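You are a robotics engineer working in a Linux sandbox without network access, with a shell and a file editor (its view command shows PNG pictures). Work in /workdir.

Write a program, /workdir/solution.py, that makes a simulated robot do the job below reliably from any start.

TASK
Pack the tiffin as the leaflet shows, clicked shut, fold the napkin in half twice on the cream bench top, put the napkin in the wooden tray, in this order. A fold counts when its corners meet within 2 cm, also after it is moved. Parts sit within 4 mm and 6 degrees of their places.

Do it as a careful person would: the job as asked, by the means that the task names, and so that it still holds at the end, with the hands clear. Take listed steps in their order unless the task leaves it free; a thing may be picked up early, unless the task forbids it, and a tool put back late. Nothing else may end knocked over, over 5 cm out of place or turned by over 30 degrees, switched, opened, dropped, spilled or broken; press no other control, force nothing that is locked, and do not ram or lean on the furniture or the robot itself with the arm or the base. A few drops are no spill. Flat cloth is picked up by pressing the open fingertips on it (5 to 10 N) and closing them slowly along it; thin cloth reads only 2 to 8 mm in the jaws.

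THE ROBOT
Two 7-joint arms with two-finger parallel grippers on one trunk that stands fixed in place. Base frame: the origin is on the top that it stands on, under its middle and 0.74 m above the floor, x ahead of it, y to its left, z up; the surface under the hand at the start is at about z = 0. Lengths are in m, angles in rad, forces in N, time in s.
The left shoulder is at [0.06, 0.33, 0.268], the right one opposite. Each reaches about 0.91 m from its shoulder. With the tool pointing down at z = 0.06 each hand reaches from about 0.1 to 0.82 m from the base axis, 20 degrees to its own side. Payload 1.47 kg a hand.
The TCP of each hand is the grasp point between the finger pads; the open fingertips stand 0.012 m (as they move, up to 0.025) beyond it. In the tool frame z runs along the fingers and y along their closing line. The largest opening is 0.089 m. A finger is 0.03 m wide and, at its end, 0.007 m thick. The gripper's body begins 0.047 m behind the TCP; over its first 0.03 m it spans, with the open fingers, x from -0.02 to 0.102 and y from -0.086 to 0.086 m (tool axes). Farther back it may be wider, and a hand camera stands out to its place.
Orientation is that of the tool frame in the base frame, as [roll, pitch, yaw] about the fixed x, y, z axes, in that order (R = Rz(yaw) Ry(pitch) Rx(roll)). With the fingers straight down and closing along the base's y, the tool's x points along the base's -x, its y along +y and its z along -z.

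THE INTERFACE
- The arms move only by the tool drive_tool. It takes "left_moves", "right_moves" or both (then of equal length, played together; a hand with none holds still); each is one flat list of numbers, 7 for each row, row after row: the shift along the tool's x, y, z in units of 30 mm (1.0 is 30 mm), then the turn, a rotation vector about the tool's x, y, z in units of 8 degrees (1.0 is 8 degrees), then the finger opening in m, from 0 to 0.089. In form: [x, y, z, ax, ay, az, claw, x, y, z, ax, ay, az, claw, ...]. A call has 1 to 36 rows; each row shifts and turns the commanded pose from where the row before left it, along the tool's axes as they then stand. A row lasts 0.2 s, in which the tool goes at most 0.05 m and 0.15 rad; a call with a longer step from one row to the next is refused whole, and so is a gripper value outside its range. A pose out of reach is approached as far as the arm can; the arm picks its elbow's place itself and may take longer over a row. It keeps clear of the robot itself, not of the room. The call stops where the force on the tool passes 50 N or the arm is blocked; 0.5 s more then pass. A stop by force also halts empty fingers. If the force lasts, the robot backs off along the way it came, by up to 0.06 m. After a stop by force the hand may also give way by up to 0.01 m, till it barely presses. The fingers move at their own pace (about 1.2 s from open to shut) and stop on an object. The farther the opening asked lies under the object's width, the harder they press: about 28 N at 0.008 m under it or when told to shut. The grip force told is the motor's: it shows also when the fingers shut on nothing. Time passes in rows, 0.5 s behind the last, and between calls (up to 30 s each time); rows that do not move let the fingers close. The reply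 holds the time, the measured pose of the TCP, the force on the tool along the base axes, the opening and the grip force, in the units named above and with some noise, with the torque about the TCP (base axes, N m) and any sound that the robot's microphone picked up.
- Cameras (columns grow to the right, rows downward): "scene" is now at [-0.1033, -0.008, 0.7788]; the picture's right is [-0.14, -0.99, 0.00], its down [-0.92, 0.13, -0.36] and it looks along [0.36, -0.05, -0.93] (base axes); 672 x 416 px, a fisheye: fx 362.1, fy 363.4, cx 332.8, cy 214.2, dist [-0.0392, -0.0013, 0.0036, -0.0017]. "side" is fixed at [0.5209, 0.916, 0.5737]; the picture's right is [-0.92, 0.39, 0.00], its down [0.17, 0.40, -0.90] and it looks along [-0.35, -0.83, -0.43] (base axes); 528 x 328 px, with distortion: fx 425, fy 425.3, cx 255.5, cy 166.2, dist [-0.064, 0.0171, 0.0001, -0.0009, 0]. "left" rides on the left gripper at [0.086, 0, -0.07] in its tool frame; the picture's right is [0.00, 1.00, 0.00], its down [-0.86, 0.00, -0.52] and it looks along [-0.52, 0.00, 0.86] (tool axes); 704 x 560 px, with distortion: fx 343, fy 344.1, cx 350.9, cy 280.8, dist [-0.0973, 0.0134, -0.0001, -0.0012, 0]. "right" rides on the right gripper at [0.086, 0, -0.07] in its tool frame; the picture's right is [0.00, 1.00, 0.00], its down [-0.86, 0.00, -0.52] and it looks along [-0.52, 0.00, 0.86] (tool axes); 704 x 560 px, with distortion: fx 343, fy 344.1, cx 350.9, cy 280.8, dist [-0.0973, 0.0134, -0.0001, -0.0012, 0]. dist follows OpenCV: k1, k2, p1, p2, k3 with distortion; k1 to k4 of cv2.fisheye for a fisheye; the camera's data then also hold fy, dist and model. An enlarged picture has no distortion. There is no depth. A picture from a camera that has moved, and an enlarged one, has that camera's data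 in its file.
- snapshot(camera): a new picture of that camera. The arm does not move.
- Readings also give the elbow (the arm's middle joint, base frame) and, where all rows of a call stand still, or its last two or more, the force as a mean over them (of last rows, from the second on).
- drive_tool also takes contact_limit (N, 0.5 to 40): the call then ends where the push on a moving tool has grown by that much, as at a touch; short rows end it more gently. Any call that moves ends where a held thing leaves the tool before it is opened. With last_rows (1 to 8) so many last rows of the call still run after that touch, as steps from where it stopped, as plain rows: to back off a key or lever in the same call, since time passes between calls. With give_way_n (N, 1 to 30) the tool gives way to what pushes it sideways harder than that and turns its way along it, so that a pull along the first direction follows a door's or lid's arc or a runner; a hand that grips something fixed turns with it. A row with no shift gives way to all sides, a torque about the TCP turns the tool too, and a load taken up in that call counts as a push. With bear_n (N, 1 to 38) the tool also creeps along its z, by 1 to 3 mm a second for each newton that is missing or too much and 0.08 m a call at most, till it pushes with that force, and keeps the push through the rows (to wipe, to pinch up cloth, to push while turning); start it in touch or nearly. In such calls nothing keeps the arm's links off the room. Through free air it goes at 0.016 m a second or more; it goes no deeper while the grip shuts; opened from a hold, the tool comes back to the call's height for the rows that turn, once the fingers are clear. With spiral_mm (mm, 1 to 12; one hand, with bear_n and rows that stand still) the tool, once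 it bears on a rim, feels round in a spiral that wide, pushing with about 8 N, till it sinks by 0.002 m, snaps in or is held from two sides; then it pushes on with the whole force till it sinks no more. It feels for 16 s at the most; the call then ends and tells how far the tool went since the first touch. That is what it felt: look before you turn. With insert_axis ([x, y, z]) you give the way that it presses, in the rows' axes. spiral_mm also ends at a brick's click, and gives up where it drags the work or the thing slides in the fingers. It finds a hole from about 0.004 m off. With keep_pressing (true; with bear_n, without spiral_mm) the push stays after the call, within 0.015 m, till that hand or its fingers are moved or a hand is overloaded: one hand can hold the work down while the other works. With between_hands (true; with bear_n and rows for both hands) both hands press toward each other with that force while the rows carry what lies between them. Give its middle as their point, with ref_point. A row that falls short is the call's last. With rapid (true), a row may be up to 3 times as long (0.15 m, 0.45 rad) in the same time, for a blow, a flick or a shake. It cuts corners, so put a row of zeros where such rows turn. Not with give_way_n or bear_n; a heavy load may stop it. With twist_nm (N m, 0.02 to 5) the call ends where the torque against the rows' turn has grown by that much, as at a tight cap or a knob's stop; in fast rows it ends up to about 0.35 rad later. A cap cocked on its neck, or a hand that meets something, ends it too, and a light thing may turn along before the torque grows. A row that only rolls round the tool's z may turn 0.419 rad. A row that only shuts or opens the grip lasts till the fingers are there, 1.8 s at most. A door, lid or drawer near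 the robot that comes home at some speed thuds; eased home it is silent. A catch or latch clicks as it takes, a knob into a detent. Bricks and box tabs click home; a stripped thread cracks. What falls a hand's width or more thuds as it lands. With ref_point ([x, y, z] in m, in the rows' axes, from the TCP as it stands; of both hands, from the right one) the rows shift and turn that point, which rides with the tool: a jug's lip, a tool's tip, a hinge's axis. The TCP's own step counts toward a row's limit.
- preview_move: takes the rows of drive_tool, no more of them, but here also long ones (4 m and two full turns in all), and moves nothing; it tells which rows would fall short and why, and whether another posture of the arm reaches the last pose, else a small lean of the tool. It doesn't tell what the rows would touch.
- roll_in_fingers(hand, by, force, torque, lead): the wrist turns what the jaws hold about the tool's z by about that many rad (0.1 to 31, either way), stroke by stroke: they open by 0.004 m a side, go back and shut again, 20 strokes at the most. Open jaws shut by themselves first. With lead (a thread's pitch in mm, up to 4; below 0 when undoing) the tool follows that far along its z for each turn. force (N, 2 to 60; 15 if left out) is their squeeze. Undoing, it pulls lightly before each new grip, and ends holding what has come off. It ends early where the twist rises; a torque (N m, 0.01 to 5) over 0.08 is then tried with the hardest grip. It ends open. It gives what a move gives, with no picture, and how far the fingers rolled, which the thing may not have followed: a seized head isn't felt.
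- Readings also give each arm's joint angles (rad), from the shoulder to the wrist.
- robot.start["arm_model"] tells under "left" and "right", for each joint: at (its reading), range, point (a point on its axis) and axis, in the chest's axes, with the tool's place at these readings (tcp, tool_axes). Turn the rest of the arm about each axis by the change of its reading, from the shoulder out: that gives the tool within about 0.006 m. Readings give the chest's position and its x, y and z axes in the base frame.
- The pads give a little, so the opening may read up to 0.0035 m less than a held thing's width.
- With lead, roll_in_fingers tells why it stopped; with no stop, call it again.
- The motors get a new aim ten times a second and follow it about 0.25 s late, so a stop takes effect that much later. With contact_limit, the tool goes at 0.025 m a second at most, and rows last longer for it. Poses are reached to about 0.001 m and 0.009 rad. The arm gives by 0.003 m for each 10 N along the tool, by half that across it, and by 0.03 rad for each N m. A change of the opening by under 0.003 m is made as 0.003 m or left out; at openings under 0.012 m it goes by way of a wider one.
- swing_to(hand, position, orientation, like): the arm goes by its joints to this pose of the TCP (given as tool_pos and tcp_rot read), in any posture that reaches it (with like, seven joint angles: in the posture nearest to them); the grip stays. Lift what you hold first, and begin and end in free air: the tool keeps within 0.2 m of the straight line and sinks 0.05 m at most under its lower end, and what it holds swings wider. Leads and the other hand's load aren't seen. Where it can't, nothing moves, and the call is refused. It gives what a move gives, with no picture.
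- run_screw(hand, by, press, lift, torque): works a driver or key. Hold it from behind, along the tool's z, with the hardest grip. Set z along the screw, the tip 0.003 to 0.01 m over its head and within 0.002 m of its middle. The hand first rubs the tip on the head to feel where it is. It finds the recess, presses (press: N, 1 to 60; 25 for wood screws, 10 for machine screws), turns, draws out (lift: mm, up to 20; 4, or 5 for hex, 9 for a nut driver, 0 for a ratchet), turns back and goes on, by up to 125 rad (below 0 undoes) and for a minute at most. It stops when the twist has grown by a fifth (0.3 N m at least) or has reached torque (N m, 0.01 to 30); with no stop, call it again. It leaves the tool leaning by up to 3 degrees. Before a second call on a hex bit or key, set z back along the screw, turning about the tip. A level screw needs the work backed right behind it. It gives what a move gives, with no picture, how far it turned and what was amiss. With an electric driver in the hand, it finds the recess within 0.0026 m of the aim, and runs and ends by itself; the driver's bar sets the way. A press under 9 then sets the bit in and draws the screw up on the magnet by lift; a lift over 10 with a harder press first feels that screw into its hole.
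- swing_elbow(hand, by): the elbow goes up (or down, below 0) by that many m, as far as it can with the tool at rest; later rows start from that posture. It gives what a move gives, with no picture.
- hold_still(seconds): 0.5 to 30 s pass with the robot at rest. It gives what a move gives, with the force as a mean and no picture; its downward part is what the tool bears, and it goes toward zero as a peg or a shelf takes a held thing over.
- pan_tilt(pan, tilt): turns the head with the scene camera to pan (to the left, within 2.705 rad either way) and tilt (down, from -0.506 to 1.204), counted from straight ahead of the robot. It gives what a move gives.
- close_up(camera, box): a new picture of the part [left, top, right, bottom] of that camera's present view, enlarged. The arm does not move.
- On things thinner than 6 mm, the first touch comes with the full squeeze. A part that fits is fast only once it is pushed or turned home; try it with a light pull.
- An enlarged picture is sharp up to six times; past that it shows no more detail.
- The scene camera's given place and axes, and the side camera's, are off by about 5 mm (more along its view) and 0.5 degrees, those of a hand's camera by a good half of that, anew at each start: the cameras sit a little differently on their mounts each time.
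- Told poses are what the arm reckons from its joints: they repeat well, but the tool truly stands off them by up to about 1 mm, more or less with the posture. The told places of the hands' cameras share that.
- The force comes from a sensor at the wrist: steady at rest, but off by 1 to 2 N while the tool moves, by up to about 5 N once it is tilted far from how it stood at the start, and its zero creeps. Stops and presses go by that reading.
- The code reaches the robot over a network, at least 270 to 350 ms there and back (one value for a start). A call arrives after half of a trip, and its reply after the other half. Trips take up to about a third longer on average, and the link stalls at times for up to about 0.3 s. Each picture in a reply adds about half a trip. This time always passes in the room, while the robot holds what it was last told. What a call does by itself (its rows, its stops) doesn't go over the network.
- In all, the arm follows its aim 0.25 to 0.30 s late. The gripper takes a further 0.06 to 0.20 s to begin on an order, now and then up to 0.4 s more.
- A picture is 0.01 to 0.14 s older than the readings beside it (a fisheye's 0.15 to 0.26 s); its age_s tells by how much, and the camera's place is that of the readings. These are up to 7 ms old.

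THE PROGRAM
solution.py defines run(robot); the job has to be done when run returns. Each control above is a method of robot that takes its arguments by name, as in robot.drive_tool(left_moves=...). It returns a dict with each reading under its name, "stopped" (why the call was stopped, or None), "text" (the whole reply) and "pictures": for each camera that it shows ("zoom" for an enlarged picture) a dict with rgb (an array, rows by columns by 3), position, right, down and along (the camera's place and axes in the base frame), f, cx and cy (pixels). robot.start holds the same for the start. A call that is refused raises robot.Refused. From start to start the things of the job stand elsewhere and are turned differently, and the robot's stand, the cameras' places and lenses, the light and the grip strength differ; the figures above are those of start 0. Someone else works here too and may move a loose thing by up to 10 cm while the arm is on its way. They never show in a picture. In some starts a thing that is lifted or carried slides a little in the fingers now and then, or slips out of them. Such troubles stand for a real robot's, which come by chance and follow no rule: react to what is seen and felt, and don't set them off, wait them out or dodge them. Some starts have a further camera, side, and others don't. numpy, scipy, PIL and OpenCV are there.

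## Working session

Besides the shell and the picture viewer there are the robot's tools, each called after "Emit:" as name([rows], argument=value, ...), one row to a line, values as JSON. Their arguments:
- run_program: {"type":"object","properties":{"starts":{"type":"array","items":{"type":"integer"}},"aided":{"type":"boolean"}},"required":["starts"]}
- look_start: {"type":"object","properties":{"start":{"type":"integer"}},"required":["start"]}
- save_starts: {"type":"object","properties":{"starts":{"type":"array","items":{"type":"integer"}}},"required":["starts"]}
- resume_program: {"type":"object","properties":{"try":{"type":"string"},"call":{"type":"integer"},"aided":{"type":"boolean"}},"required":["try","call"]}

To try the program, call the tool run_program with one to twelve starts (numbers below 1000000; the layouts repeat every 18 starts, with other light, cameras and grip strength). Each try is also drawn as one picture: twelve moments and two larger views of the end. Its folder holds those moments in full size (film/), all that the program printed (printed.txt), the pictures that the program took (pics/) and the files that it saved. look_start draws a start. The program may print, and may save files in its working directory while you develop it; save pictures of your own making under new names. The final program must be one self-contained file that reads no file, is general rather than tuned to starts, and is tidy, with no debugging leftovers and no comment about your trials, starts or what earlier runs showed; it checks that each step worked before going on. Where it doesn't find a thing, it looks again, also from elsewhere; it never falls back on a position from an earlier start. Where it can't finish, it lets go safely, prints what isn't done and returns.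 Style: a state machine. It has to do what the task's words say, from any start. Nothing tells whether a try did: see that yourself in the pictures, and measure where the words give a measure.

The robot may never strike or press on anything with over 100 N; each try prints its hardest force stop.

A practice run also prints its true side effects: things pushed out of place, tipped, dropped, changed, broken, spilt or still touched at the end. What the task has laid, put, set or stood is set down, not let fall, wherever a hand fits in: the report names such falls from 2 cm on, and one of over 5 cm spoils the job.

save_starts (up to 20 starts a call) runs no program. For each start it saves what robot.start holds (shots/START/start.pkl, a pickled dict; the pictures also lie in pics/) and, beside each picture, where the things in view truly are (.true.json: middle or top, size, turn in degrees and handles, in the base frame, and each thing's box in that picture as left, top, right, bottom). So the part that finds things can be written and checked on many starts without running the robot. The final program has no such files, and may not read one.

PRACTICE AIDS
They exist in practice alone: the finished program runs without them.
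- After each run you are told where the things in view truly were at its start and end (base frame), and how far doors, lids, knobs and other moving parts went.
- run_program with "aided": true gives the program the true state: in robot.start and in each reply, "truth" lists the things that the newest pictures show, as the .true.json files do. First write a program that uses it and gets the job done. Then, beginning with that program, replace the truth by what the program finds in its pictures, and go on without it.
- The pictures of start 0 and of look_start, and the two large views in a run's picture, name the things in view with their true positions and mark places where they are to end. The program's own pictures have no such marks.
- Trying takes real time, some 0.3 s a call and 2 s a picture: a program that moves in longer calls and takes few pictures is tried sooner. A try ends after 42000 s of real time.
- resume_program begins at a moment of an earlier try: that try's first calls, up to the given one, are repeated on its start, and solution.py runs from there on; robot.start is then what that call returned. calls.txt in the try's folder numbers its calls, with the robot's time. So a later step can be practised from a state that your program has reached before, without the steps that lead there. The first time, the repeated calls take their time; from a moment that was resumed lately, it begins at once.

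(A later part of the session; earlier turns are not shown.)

```bash
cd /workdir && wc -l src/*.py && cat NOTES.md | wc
```

```text
   139 src/10_base.py
   278 src/20_see.py
    68 src/25_shapes.py
   459 src/30_move.py
    58 src/35_eyes.py
    70 src/40_find.py
   183 src/42_things.py
   143 src/45_gingham.py
   232 src/50_scout.py
   404 src/55_pack.py
   452 src/60_napkin.py
   140 src/70_job.py
  2626 total
     85    2587   15219
```

```bash
cd /workdir && cat src/60_napkin.py
```

```text
# ------------------------------------------------------ folding the napkin
# Both hands lift the cloth by a line across it and trail it down onto the bench: near a hem to spread
# it, and in the middle to fold it. A hem's frame lies in its middle, with x across the cloth. A pin is
# the place between the fingertips, with x out toward the hem. Ways are rows of (across, height, roll).

CORNERS = upright((0, -SIDE / 2), 0), upright((0, SIDE / 2), -np.pi / 2)
MIDLINE = upright((SIDE / 4, 0), np.pi / 2)    # of the napkin folded once, from its hem
SIDES = (-1, -1), (1, 1), (1, -1)    # where the hands' cameras may be
HALF, NIP, SPREAD_DEPTH, FOLD_DEPTH = 0.128, 0.032, 0.048, 0.15
STRIP_HALF, STRIP_NIP = 0.054, 0.062
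SPLAYS = np.array([(0.15, 0.3), (0.3, 0.15), (0.2, 0.2), (0.3, 0.3)])
CREASE_DEPTH, CREASE_NIP = 0.017, 0.035
HANG = -0.06, 0.3
SPREAD = [HANG, (-0.06, 0.26), (0.215, 0.05)]
FIRST_FOLD = [(-0.02, 0.2), (0.02, 0.15), (-0.125, 0.03), (-0.148, 0.008)]
SECOND_FOLD = np.array([(-0.165, 0.2, 0), (-0.165, 0.145, 0), (-0.125, 0.128, -0.2), (-0.075, 0.1, -0.5),
                        (-0.025, 0.06, -0.85), (0.01, 0.04, -1), (0.055, 0.03, -1)])    # the roll as a share of the lean
LEANS = 0.6, 0.45, 0.3
TO_TRAY = [(0, 0.008, 0), (0.15, 0.04, 0.5), (0.35, 0.05, 1), (0.8, 0.05, 1), (1, 0.03, 1)]    # share of the way first


def pin_on(hem, across, height=0.0, roll=0.0, aside=0.0):
    return hem @ upright(vector(across, aside, height), np.pi) @ turn(Y, roll)


def hem_at(corner, index):
    """The hem that has this as its first or second corner."""
    return raised(corner.pose, -corner.pose[2, 3]) @ inverse(CORNERS[index])


def pin_at(corner, index, depth):
    """Where to pinch the edge that runs off a hem's first or second corner."""
    return pin_on(hem_at(corner, index), depth, aside=(2 * index - 1) * HALF)


def jaws(pin, side, width=0.0, height=0.0, roll=0.0, lag=0.0):
    """The tool pose with the fingertips along the pin's x; with a lag of 1 the inner one is on the pin."""
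    frame = raised(pin, height) @ turn(Y, roll) @ shift(vector(lag * width / 2, 0))
    return by_tips(frame @ pointing(side * np.pi / 2), width)


def eased(arm, pin):
    """The pin leaning toward a far shoulder and away from the other arm's column; level on the bench."""
    point = place_of(pin)
    inward, off = (arm.shoulder - point) * [1, 1, 0], (point - arm.shoulder * [1, -1, 0]) * [1, 1, 0]
    lean = (unit(inward) * np.clip(3 * (norm(inward) - 0.45), 0, 0.6)[..., None]
            + unit(off) * np.clip(3 * (0.24 - norm(off)), 0, 0.25)[..., None])
    return shift(point) @ spin(np.cross(Z, lean) * np.clip(point[..., 2:] / 0.05 - 0.3, 0, 1)) @ turn_of(pin)


def over_strip(line, points, splays, width=0.0):
    """Both arms' ways along the points, close together and leaning apart, with their cameras outward."""
    return [[jaws(pin_on(line, *point, aside=end * STRIP_HALF) @ turn(X, end * splay), -end, width) for point in points]
            for end, splay in zip((-1, 1), splays)]


def chained(*ways):
    return [sum(some, []) for some in zip(*ways)]


def over_to(line, site, points, splays):
    """Both arms' ways with the hanging strip, which turns as a whole, to the site and along the points there."""
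    frames = [blend(line, site @ shift(points[0][0] * X), share) for share in (0.25, 0.5, 0.75)]
    return chained(*[over_strip(frame, [(0, 0.2)], splays) for frame in frames], over_strip(site, points, splays))


class Folder:
    """Spreads the napkin, folds it and carries it."""

    offsets = 0, 0

    def __init__(self, mover, eyes):
        self.mover, self.eyes, self.room = mover, eyes, mover.room
        self.middle = self.site = self.sides = self.half = None
        self.hem = self.tops = self.sense = self.quarter = None

    # Looking

    def look_down(self, point, radius, distance, height=0.002):
        arm = self.mover.left if point[1] > 0.08 else self.mover.right
        return Gingham(self.eyes.look_at(arm, point * [1, 1, 0], radius, distance), point, radius, height)

    def inspect(self):
        """Looks for the napkin till it lies in the middle of a picture. Gives that."""
        stations = [blend(self.room.tray, self.room.board, share)[:3, 3] for share in (0.35, 0.7, 0, 1)]
        for _ in range(7):
            if self.middle is None and stations:
                self.middle = stations.pop(0)
            if self.middle is not None:
                gingham, old = self.look_down(self.middle, 0.27, 0.42), self.middle
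                cloth = gingham.cloth()
                self.middle = cloth.mean(0) if len(cloth) > 3000 else None
                if self.middle is not None and norm(self.middle - old) < 0.07:
                    return gingham
        raise Setback('the napkin is not to be seen')

    def sight(self, arm, corner, origin):
        """The corner once more, by the stripes of a square that the hand's camera has below it."""
        middle = apply(corner.pose, (*np.add(origin, 0.03), 0))
        seen = Gingham(self.eyes.close_up(arm.name, middle, 0.06), middle, 0.08).face(corner.pose, corner.hems, origin)
        self.note('sight', round(float(seen.score), 2), mm(apply(inverse(corner.pose) @ seen.pose, (*origin, 0))[:2] - origin))
        if seen.score < 0.25:
            raise Setback('the napkin no longer lies as it did')
        return seen

    def flat_pair(self, gingham):
        """The two corners of a hem, if the napkin lies flat from there to beyond its middle."""
        for pair in gingham.pairs():
            span = place_of(pair[1].pose - pair[0].pose)
            if abs(norm(span) - SIDE + 0.01) < 0.025:
                scores = [gingham.face(corner.pose, corner.hems, origin).score for corner, origin in zip(pair, MIDWAY)]
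                self.note('pair', mm(norm(span)), round(heading(span) / DEG), np.round([c.score for c in pair] + scores, 2))
                if min(scores) > 0.45:
                    return pair
        return None

    def check_strip(self):
        """Sees that the halves lie on each other, and at which end the lower one stands out."""
        gingham = self.look_down(apply(self.hem, SIDE / 4 * X), 0.2, 0.41, 0.003)
        box, size = gingham.box(self.hem)
        self.tops = [gingham.face(box @ shift(-SIDE / 4 * X) @ frame, top.hems) for frame, top in zip(CORNERS, self.tops)]
        first, second = (place_of(top.pose) * [1, 1, 0] for top in self.tops)
        self.hem = upright((first + second) / 2, heading(second - first) - np.pi / 2)
        across, along = np.array([gingham.overhang(self.tops[0]), gingham.overhang(self.tops[1])[::-1]]).T
        width = size[0] - max(across.max(), 0)
        self.note('strip', mm(size), mm(norm(second - first)), 'across', mm(across), 'along', mm(along), np.round([top.score for top in self.tops], 2))
        if (min(top.score for top in self.tops) < 0.4 or abs(norm(second - first) - SIDE) > 0.012
                or max(*across, *along) > 0.016 or abs(width - SIDE / 2) > 0.012):
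            raise Setback('the corners of the first fold do not meet')
        self.sense = 1 if along[1] > along[0] + 0.004 else -1

    def check_quarter(self, height):
        """Sees that all four corners lie together. Gives the points that the napkin covers."""
        gingham = self.look_down(place_of(self.quarter), 0.15, 0.33, height + 0.004)
        box, size = gingham.box(self.quarter)
        index = int(self.sense < 0)
        corner = inverse(MIDLINE @ upright(-self.sense * SIDE / 4 * X, np.pi * (self.sense < 0))) @ CORNERS[index]
        top = gingham.face(box @ corner, self.tops[index].hems)
        beyond = gingham.overhang(top)[::2 * index - 1]
        x, y, _ = local(box, gingham.cloth())
        crease = np.sort(np.r_[x[abs(y) < 0.025], [0] * 8])[-8]
        self.quarter = upright(place_of(box) * [1, 1, 0], yaw_of(box)) @ shift((crease - SIDE / 4) * X)
        self.note('quarter', mm(size), 'beyond', mm(beyond), 'top', mm(size - np.maximum(beyond, 0)), round(float(top.score), 2))
        if top.score < 0.2 or beyond.max() > 0.016 or abs(size - np.maximum(beyond, 0) - SIDE / 2).max() > 0.014:
            raise Setback('the corners of the second fold do not meet')
        return gingham.cloth()

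    # Planning

    def over_site(self, site, sides, points, half=HALF):
        """Both arms' ways along the points, so far to either side of the site's middle."""
        splay = np.maximum(HALF - half, 0) / 0.15
        return [[jaws(eased(arm, pin_on(site, *point, aside=end * half) @ turn(X, end * splay)), side)
                 for point in points] for arm, end, side in zip(self.mover.arms, (-1, 1), sides)]

    def over_pins(self, pins, sides, heights):
        return [[jaws(eased(arm, raised(pin, height)), side, NIP) for height in heights]
                for arm, pin, side in zip(self.mover.arms, pins, sides)]

    def roomy_sites(self, outline, yaws, count):
        """Places on the bench at which this outline has room, and how much."""
        x, y, yaw = choices(np.arange(0.14, 0.48, 0.015), self.room.tray[1, 3] + np.arange(0.1, 0.7, 0.015), yaws)
        sites = np.random.default_rng(0).permutation(upright(vector(x, y), yaw))
        sites = sites[self.room.free_top(apply(sites, outline.mean(0))) > 0.075]
        room = np.minimum(self.room.free_top(apply(sites, outline)).min(1), 0.02)
        best = np.argsort(-room, kind='stable')[:count]
        return sites[best], room[best]

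    def best_site(self, sides, points):
        """Where to lay the napkin along these points so that the next fold can follow, and the merit of that."""
        length = -SIDE / 2 if points is FIRST_FOLD else SIDE - SPREAD_DEPTH
        outline = np.vstack([rectangle(length / 2 * X, half, SIDE / 2, 12)[:, :3] for half in (abs(length) / 2 + 0.012, 0.03)])
        sites, room = self.roomy_sites(outline, np.arange(-160, -30, 10) * DEG, 700)
        after = [(-SIDE / 2, 0.1)] if points is FIRST_FOLD else [(SIDE / 2, 0.008), (SIDE / 2, 0.1)]
        gaps = self.mover.plan_both(self.over_site(sites, sides, [HANG, *points, *after, HANG]), NIP)[0]
        if points is FIRST_FOLD:
            next_pinch = over_strip(sites @ turn(Z, np.pi) @ MIDLINE, [(0, 0.2), (0, 0)], (0.2, 0.2), STRIP_NIP)
            gaps = np.minimum(gaps, self.mover.plan_both(next_pinch, STRIP_NIP)[0])
        merits = np.where((gaps > 0) & (room > 0), np.minimum(gaps, 0.02) + room + 0.02 - 0.005 * abs(yaw_of(sites) + np.pi / 2) - 0.01 * abs(apply(sites, length / 2 * X)[:, 1]), -1)
        return sites[merits.argmax()], merits.max()

    def strip_site(self, line):
        """Where to lay the strip and along which points, how far each hand leans aside, and the postures to begin in."""
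        outline = np.vstack([rectangle(-self.sense * 0.04 * X, 0.12, 0.08, 12), circle(0.1, 0 * Z)])[:, :3]
        sites, room = self.roomy_sites(outline, yaw_of(line) + np.arange(-45, 46, 7.5) * DEG, 2500)
        which, manner = choices(np.flatnonzero(room > 0), range(len(SPLAYS)))
        sites, splays = sites[which], SPLAYS[manner].T
        merits = room[which] - 0.003 * abs(wrap(yaw_of(sites) - yaw_of(line))) - 0.02 * apart(sites, line) - 0.01 * sum(splays)
        for lean in LEANS:
            points = SECOND_FOLD * [self.sense, 1, self.sense * lean]
            gaps = self.mover.plan_both(over_strip(sites, points[[1, -1]], splays), 0.016)[0]
            some = np.argsort(np.where(gaps > 0, -merits - np.minimum(gaps, 0.015), 1))[:500]
            ways = chained(over_strip(line, [(0, 0.2), (0, 0), (0, 0.2)], splays[:, some], STRIP_NIP),
                           over_to(line, sites[some], [*points, points[-1] + [0.02 * self.sense, 0.11, 0]], splays[:, some]))
            gaps, postures = self.mover.plan_both(ways, STRIP_NIP)
            if gaps.max() > 0.004:
                break
        best = best_of(gaps, merits[some] + np.minimum(gaps, 0.015), 'there is no room for the second fold')
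        self.note('site', lean, mm(sites[some[best], :2, 3]), round(yaw_of(sites[some[best]]) / DEG), splays[:, some[best]], mm(gaps[best]), mm(room[which[some[best]]]))
        return sites[some[best]], points, splays[:, some[best]], postures[best]

    def reach_for(self, pins, merits, points, ignore=()):
        """Brings both hands over the best of these pairs of pins. Gives its number, or None if none will do."""
        mover, plans = self.mover, []
        for sides in SIDES:
            site, merit = self.best_site(sides, points)
            gaps = mover.plan_both(self.over_pins(pins, sides, [0]), NIP + 0.006, ignore)[0]
            some = np.argsort(np.where(gaps > 0, -merits - np.minimum(gaps, 0.02), np.inf))[:300]
            ways = chained(self.over_site(site, sides, [HANG]), self.over_pins(pins[:, some], sides, (0.2, 0, 0.2)),
                           self.over_site(site, sides, points[:1], np.minimum(apart(*pins[:, some]) / 2, HALF)),
                           self.over_site(site, sides, points))
            gaps, postures = mover.plan_both(ways, NIP, ignore)
            plans += [(merit + merits[i] + 3 * min(gap, 0.012), i, site, sides, posture)
                      for i, gap, posture in zip(some, gaps, postures) if gap > 0.002 and merit > 0]
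        if not plans:
            return None
        _, best, self.site, self.sides, postures = max(plans, key=lambda plan: plan[0])
        self.note('site', mm(self.site[:2, 3]), round(yaw_of(self.site) / DEG), self.sides)
        self.take_up(self.over_site(self.site, self.sides, [HANG]), postures, NIP)
        self.both(self.over_pins(pins[:, best], self.sides, [0.2, 0.12]))
        return best

    # Moving

    def take_up(self, ways, postures, width):
        """Brings both arms to where their ways begin."""
        mover = self.mover
        mover.rest(mover.left)
        mover.rows({arm: [(arm.aim, width)] * 2 for arm in mover.arms})
        for i in (1, 0):
            mover.travel(mover.arms[i], ways[i][0], postures[i])

    def follow(self, ways, **options):
        """Goes along the ways, also after cloth has slid out of the fingers: the rest of it is still laid down."""
        for _ in range(4):
            with suppress(Slipped):
                return self.mover.drive(ways, **options)
            self.note('slid', [arm.width for arm in ways])
            arm, way = next(iter(ways.items()))
            nearest = min(apart(np.array(way), arm.pose).argmin() + 1, len(way) - 1)
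            ways = {arm: way[nearest:] for arm, way in ways.items()}
        raise Setback('the napkin keeps slipping')

    def both(self, ways, **options):
        return self.follow(dict(zip(self.mover.arms, ways)), **options)

    def pinch(self, holds, width, roll=0.0, lag=0.0):
        """Bears on the cloth at each hand's pin and side, and closes the fingers along it."""
        def closing(arm):
            start = min(arm.width, width)
            widths = [start, start, *np.linspace(start, min(start, 0.012), int(width / 0.004)), 0, 0, 0]
            return [(shift(lag * (some - start) / 2 * holds[arm][0][:3, 0]) @ arm.aim, some) for some in widths]

        mover = self.mover
        mover.drive({arm: [jaws(*hold, width, height, roll, lag) for height in (0.03, 0.007)]
                     for arm, hold in holds.items()}, step=0.018)
        mover.rows({arm: [(arm.aim, width)] * 8 for arm in holds}, bear_n=8, keep_pressing=True)
        for _ in range(3):
            with suppress(Slipped):
                mover.rows({arm: closing(arm) for arm in holds}, bear_n=8)
                break
            self.note('left', [arm.width for arm in holds])
        self.follow({arm: [jaws(*hold, 0, 0.008)] * 3 for arm, hold in holds.items()})
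        self.note('w', [arm.width for arm in holds])
        if min(arm.width for arm in holds) < 0.001:
            raise Setback('the fingers closed on no cloth')

    def release(self, arms):
        """Lets the crease drop out of the fingers."""
        self.mover.rows({arm: [(arm.aim, width) for width in (0.012, 0.016, 0.016, 0.016)] for arm in arms})
        self.follow({arm: [backed(arm.aim, 0.035)] for arm in arms}, step=0.008)
        with suppress(FellShort):
            self.follow({arm: [raised(arm.aim, 0.08)] for arm in arms})

    def move_along(self, points, **options):
        return self.both(self.over_site(self.site, self.sides, points, self.half), **options)

    def trail(self, pins, points):
        """Pinches the napkin, draws it taut at the first point and lays it down along the others."""
        arms = self.mover.arms
        self.pinch(dict(zip(arms, zip(pins, self.sides))), NIP)
        self.both(self.over_pins(pins, self.sides, [0.2]), step=0.03)
        self.half = min(apart(*pins) / 2, HALF - 0.005)
        self.move_along(points[:1], step=0.03)
        self.half = HALF + 0.015
        taut = self.move_along(points[:1], step=0.001, contact_limit=2.5)
        span = norm(np.subtract(*(apply(arm.pose, finger_length(0) * Z) for arm in arms)))
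        self.half = min(span / 2 - 0.002, HALF + 0.003)
        self.note('hang', taut, round(span / 2, 4))
        self.move_along(points, step=0.015)
        across, *manner = points[-1]
        across += 0.012 * np.sign(across)
        ways = self.over_site(self.site, self.sides, [(across, *manner)], self.half)
        self.mover.rows({arm: [(arm.aim, 0.012), *[(way[0], NIP)] * 4] for arm, way in zip(arms, ways)})
        self.move_along([(across, 0.1, *manner[1:]), HANG])
        self.middle = apply(self.site, across / 2 * X)

    def let_down(self):
        """Lowers the hands that still hold cloth, and opens them."""
        holding = [arm for arm in self.mover.arms if arm.opening == 0 and not len(arm.load)]
        for height in (0.03, 0.06, 0.12, 0.2):
            ways = {arm: [raised(arm.aim, min(height - arm.aim[2, 3] + finger_length(0), 0))] for arm in holding}
            if ways and all(self.mover.plan(arm, [arm.aim, *way], 0, posture=arm.joints)[0][0] > 0 for arm, way in ways.items()):
                self.follow(ways, step=0.02)
                break
        for arm in holding:
            self.mover.grip(arm, NIP)

    # The steps

    def draw_clear(self, gingham):
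        """Slides the crumpled napkin off whatever it touches. Tells whether there was need to."""
        rim, corners, middle = gingham.rim(0.002), gingham.corners, gingham.cloth().mean(0) * [1, 1, 0]
        yaws, distances = choices(np.arange(0, 360, 20) * DEG, (0, 0.025, 0.04, 0.055))
        steps = shift(towards(yaws) * distances[:, None])
        room = self.room.free_top(apply(steps, rim)).min(1)
        self.note('room', mm(room[0]), mm(room.max()), len(gingham.pairs()))
        if room[0] > 0.012 or gingham.pairs():
            return False
        start = upright(middle, heading(place_of(corners[0].pose) - middle) if corners else 0) @ shift(0.022 * X)
        self.slide(start, steps @ start, np.minimum(room, 0.035) - 0.1 * distances, 0.085, np.array([90, -90, 70, -70, 110, -110]) * DEG)
        return True

    def by_edges(self, pair, depth, points, origins):
        """Lifts the napkin so far behind two corners and lays it down. Tells whether the hands had room for it."""
        span = place_of(pair[1].pose - pair[0].pose)
        order = 1 if abs(wrap(heading(span) + 0.3)) < np.pi / 2 else -1
        *leans, inset = choices((0, 0.2, 0.4), (0, 0.2, 0.4), (0, 0.012))
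        manners = [shift(vector(0, end * inset)) @ turn(X, end * lean) @ turn(Z, np.pi * (order < 0)) for end, lean in zip((-1, 1), leans)]
        pins = np.array([pin_at(corner, i, depth) @ manners[i] for i, corner in enumerate(pair)])[::order]
        best = self.reach_for(pins, -0.03 * sum(leans) - 0.5 * inset, points)
        if best is None:
            return False
        self.note('lean', leans[0][best], leans[1][best], inset[best])
        self.tops = [self.sight(*some) for some in zip(self.mover.arms[::order], pair, origins)]
        self.trail([pin_at(corner, i, depth) @ manners[i][best] for i, corner in enumerate(self.tops)][::order], points)
        self.tops = [top.opposite() if order > 0 else top for top in self.tops]
        return True

    def spread(self, gingham):
        """Hangs the napkin from two points at its edge, a little below two corners if it can, and lays it out."""
        for pair in gingham.pairs():
            if self.by_edges(pair, SPREAD_DEPTH, SPREAD, [(0.016, 0.016)] * 2):
                return
        self.note('rough')
        dice, points, corners = np.random.default_rng(len(gingham.cloth())), gingham.rim(0.02), gingham.corners
        points = points[self.room.free_top(points, ['tray']) > 0.02]
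        if not len(points):
            raise Setback('no edge of the napkin lies free')
        ends = dice.choice(points, (2, 150000))
        across = ends[1] - ends[0]
        keep = (norm(across) > 0.11) & (norm(across) < 0.32) & (abs(wrap(heading(across) + 0.5)) < 2)
        ends, across = ends[:, keep], across[keep]
        twists, leans = dice.uniform([[[-0.7]], [[-0.15]]], [[[0.7]], [[0.45]]], (2, 2, len(across)))
        pins = upright(ends, heading(across) + np.pi / 2 + twists) @ turn(X, leans * [[-1], [1]])
        deep = gingham.at(apply(pins, (SPREAD_DEPTH - 0.012) * X), gingham.mask().astype(np.float32))
        merits = np.minimum(norm(across), 0.25) + (0.02 * deep - 0.01 * twists ** 2 - 0.06 * leans ** 2).sum(0)
        for i, some in enumerate(pins):
            ideals = [pin_at(corner, i, SPREAD_DEPTH) for corner in corners]
            misses = [np.hypot(2 * apart(some, ideal), 0.1 * wrap(yaw_of(some) - yaw_of(ideal))) for ideal in ideals]
            merits -= np.min([np.full_like(merits, 0.2), *misses], axis=0)
        keep = np.argsort(-merits)[:2500]
        best = self.reach_for(pins[:, keep], merits[keep], SPREAD) if len(keep) else None
        if best is None:
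            raise Setback('the hands find no room to take the napkin')
        self.trail(pins[:, keep[best]], SPREAD)

    def first_fold(self, pair):
        """Lifts the napkin by the middles of two edges and lays it down. Tells whether the hands had room for it."""
        if not self.by_edges(pair, FOLD_DEPTH, FIRST_FOLD, MIDWAY):
            return False
        self.hem = self.site @ turn(Z, np.pi)
        return True

    def second_fold(self):
        """Lifts both layers by their middle. The end where the lower one stands out comes to lie on top."""
        arms, line = self.mover.arms, self.hem @ MIDLINE
        site, points, splays, postures = self.strip_site(line)
        self.take_up(over_strip(line, [(0, 0.2)], splays, STRIP_NIP), postures, STRIP_NIP)
        self.both(over_strip(line, [(0, 0.1)], splays, STRIP_NIP))
        top = Corner(self.hem @ CORNERS[0], self.tops[0].hems, 1)
        holds = {}
        for arm, end, splay, across in zip(arms, (-1, 1), splays, (0.088, 0.003)):
            seen = hem_at(self.sight(arm, top, (across, SIDE / 2 - 0.0275)), 0) @ MIDLINE
            holds[arm] = pin_on(seen, self.offsets[end > 0], aside=end * STRIP_HALF) @ turn(X, end * splay), -end
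        self.pinch(holds, STRIP_NIP)
        self.both(over_strip(line, [(0, 0.2)], splays), step=0.02)
        self.note('hung')
        self.both(over_to(line, site, points, splays), step=0.015)
        self.note('laid', [arm.width for arm in arms])
        self.release(arms)
        self.middle, self.quarter = place_of(site), site @ turn(Z, np.pi * (self.sense < 0))

    def slide(self, start, goals, merits, width, yaws):
        """Presses on the napkin, turns it where it lies and slides it to the best of these places. Gives that."""
        mover = self.mover
        which, yaws = choices(range(len(goals)), yaws)
        turned = upright(place_of(start), yaw_of(goals[which]))
        frames = [raised(start, 0.1), start, *(blend(start, turned, share) for share in (0.5, 1)), goals[which]]
        way = [by_tips(raised(frame, 0.003) @ pointing(yaws), width) for frame in (*frames, raised(frames[-1], 0.1))]
        choice = mover.choose([way], width, merits[which], favour=0)
        if not choice:
            raise Setback('there is no way to slide the napkin')
        arm, best, posture = choice
        above, down, *onward, _ = (frames[best] for frames in way)
        self.note('slide', arm.name, mm(place_of(goals[which[best]] - start)), round(wrap(yaw_of(goals[which[best]]) - yaw_of(start)) / DEG))
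        mover.rest(mover.other(arm))
        mover.grip(arm, width)
        mover.travel(arm, above, posture)
        mover.go(arm, raised(down, 0.03), raised(down, 0.008), step=0.018)
        mover.rows({arm: [(arm.aim, width)] * 10}, bear_n=4, keep_pressing=True)
        self.middle = place_of(goals[which[best]])
        for goal in onward:
            mover.go(arm, raised(goal, arm.aim[2, 3] - goal[2, 3]), step=0.012, bear_n=4, keep_pressing=True)
        mover.lift(arm, 0.1)
        return goals[which[best]]

    def face_tray(self):
        """Slides the folded napkin beside the tray, with its thick crease toward it."""
        yaws, distances, asides = choices(np.arange(4) * np.pi / 2, (0.235, 0.25, 0.27), (0, 0.01, -0.01, 0.025, -0.025))
        goals = self.room.tray @ turn(Z, yaws) @ shift(vector(-distances, asides))
        outline = rectangle(0 * Z, SIDE / 4, SIDE / 4, 12)[:, :3]
        room = np.minimum(self.room.free_top(apply(goals, outline)).min(1), 0.015)
        start = raised(self.quarter, -self.quarter[2, 3])
        merits = room - 0.1 * distances - 0.1 * abs(asides) - 0.05 * apart(goals, start)
        self.quarter = self.slide(start, goals, merits, 0.05, np.arange(0, 360, 30) * DEG)

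    def stow(self, depth):
        """Sweeps the thick crease into the fingers and trails the napkin over the rim into the tray."""
        mover, start = self.mover, self.quarter
        sides, leans, splays = choices((1, -1), (0.3, 0.15, 0), (0, 0.1, -0.1, 0.2, -0.2, 0.3, -0.3))
        pin = upright((SIDE / 4 - depth, 0), 0) @ turn(X, splays)
        goal = self.room.tray @ turn(Z, np.round(wrap(yaw_of(start) - yaw_of(self.room.tray)) / (np.pi / 2)) * np.pi / 2)
        way = [jaws(start @ pin, sides, CREASE_NIP, height, lag=1) for height in (0.1, 0)]
        way += [jaws(blend(start, goal @ shift(0.008 * X), share) @ pin, sides, 0, height, leans * lean)
                for share, height, lean in TO_TRAY]
        choice = mover.choose([way + [backed(way[-1], 0.035)]], CREASE_NIP, 0.05 * leans - 0.4 * abs(splays), favour=0)
        if not choice:
            raise Setback('there is no way to the tray')
        arm, best, posture = choice
        self.note('stow', arm.name, sides[best], leans[best], splays[best])
        mover.rest(mover.other(arm))
        mover.grip(arm, CREASE_NIP)
        mover.travel(arm, way[0][best], posture)
        self.pinch({arm: (start @ pin[best], sides[best])}, CREASE_NIP, 2 * DEG, 1)
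        self.note('mid')
        self.middle, self.quarter = place_of(goal), goal
        self.follow({arm: [some[best] for some in way[2:]]}, step=0.012)
        self.note('end')
        self.release([arm])
```

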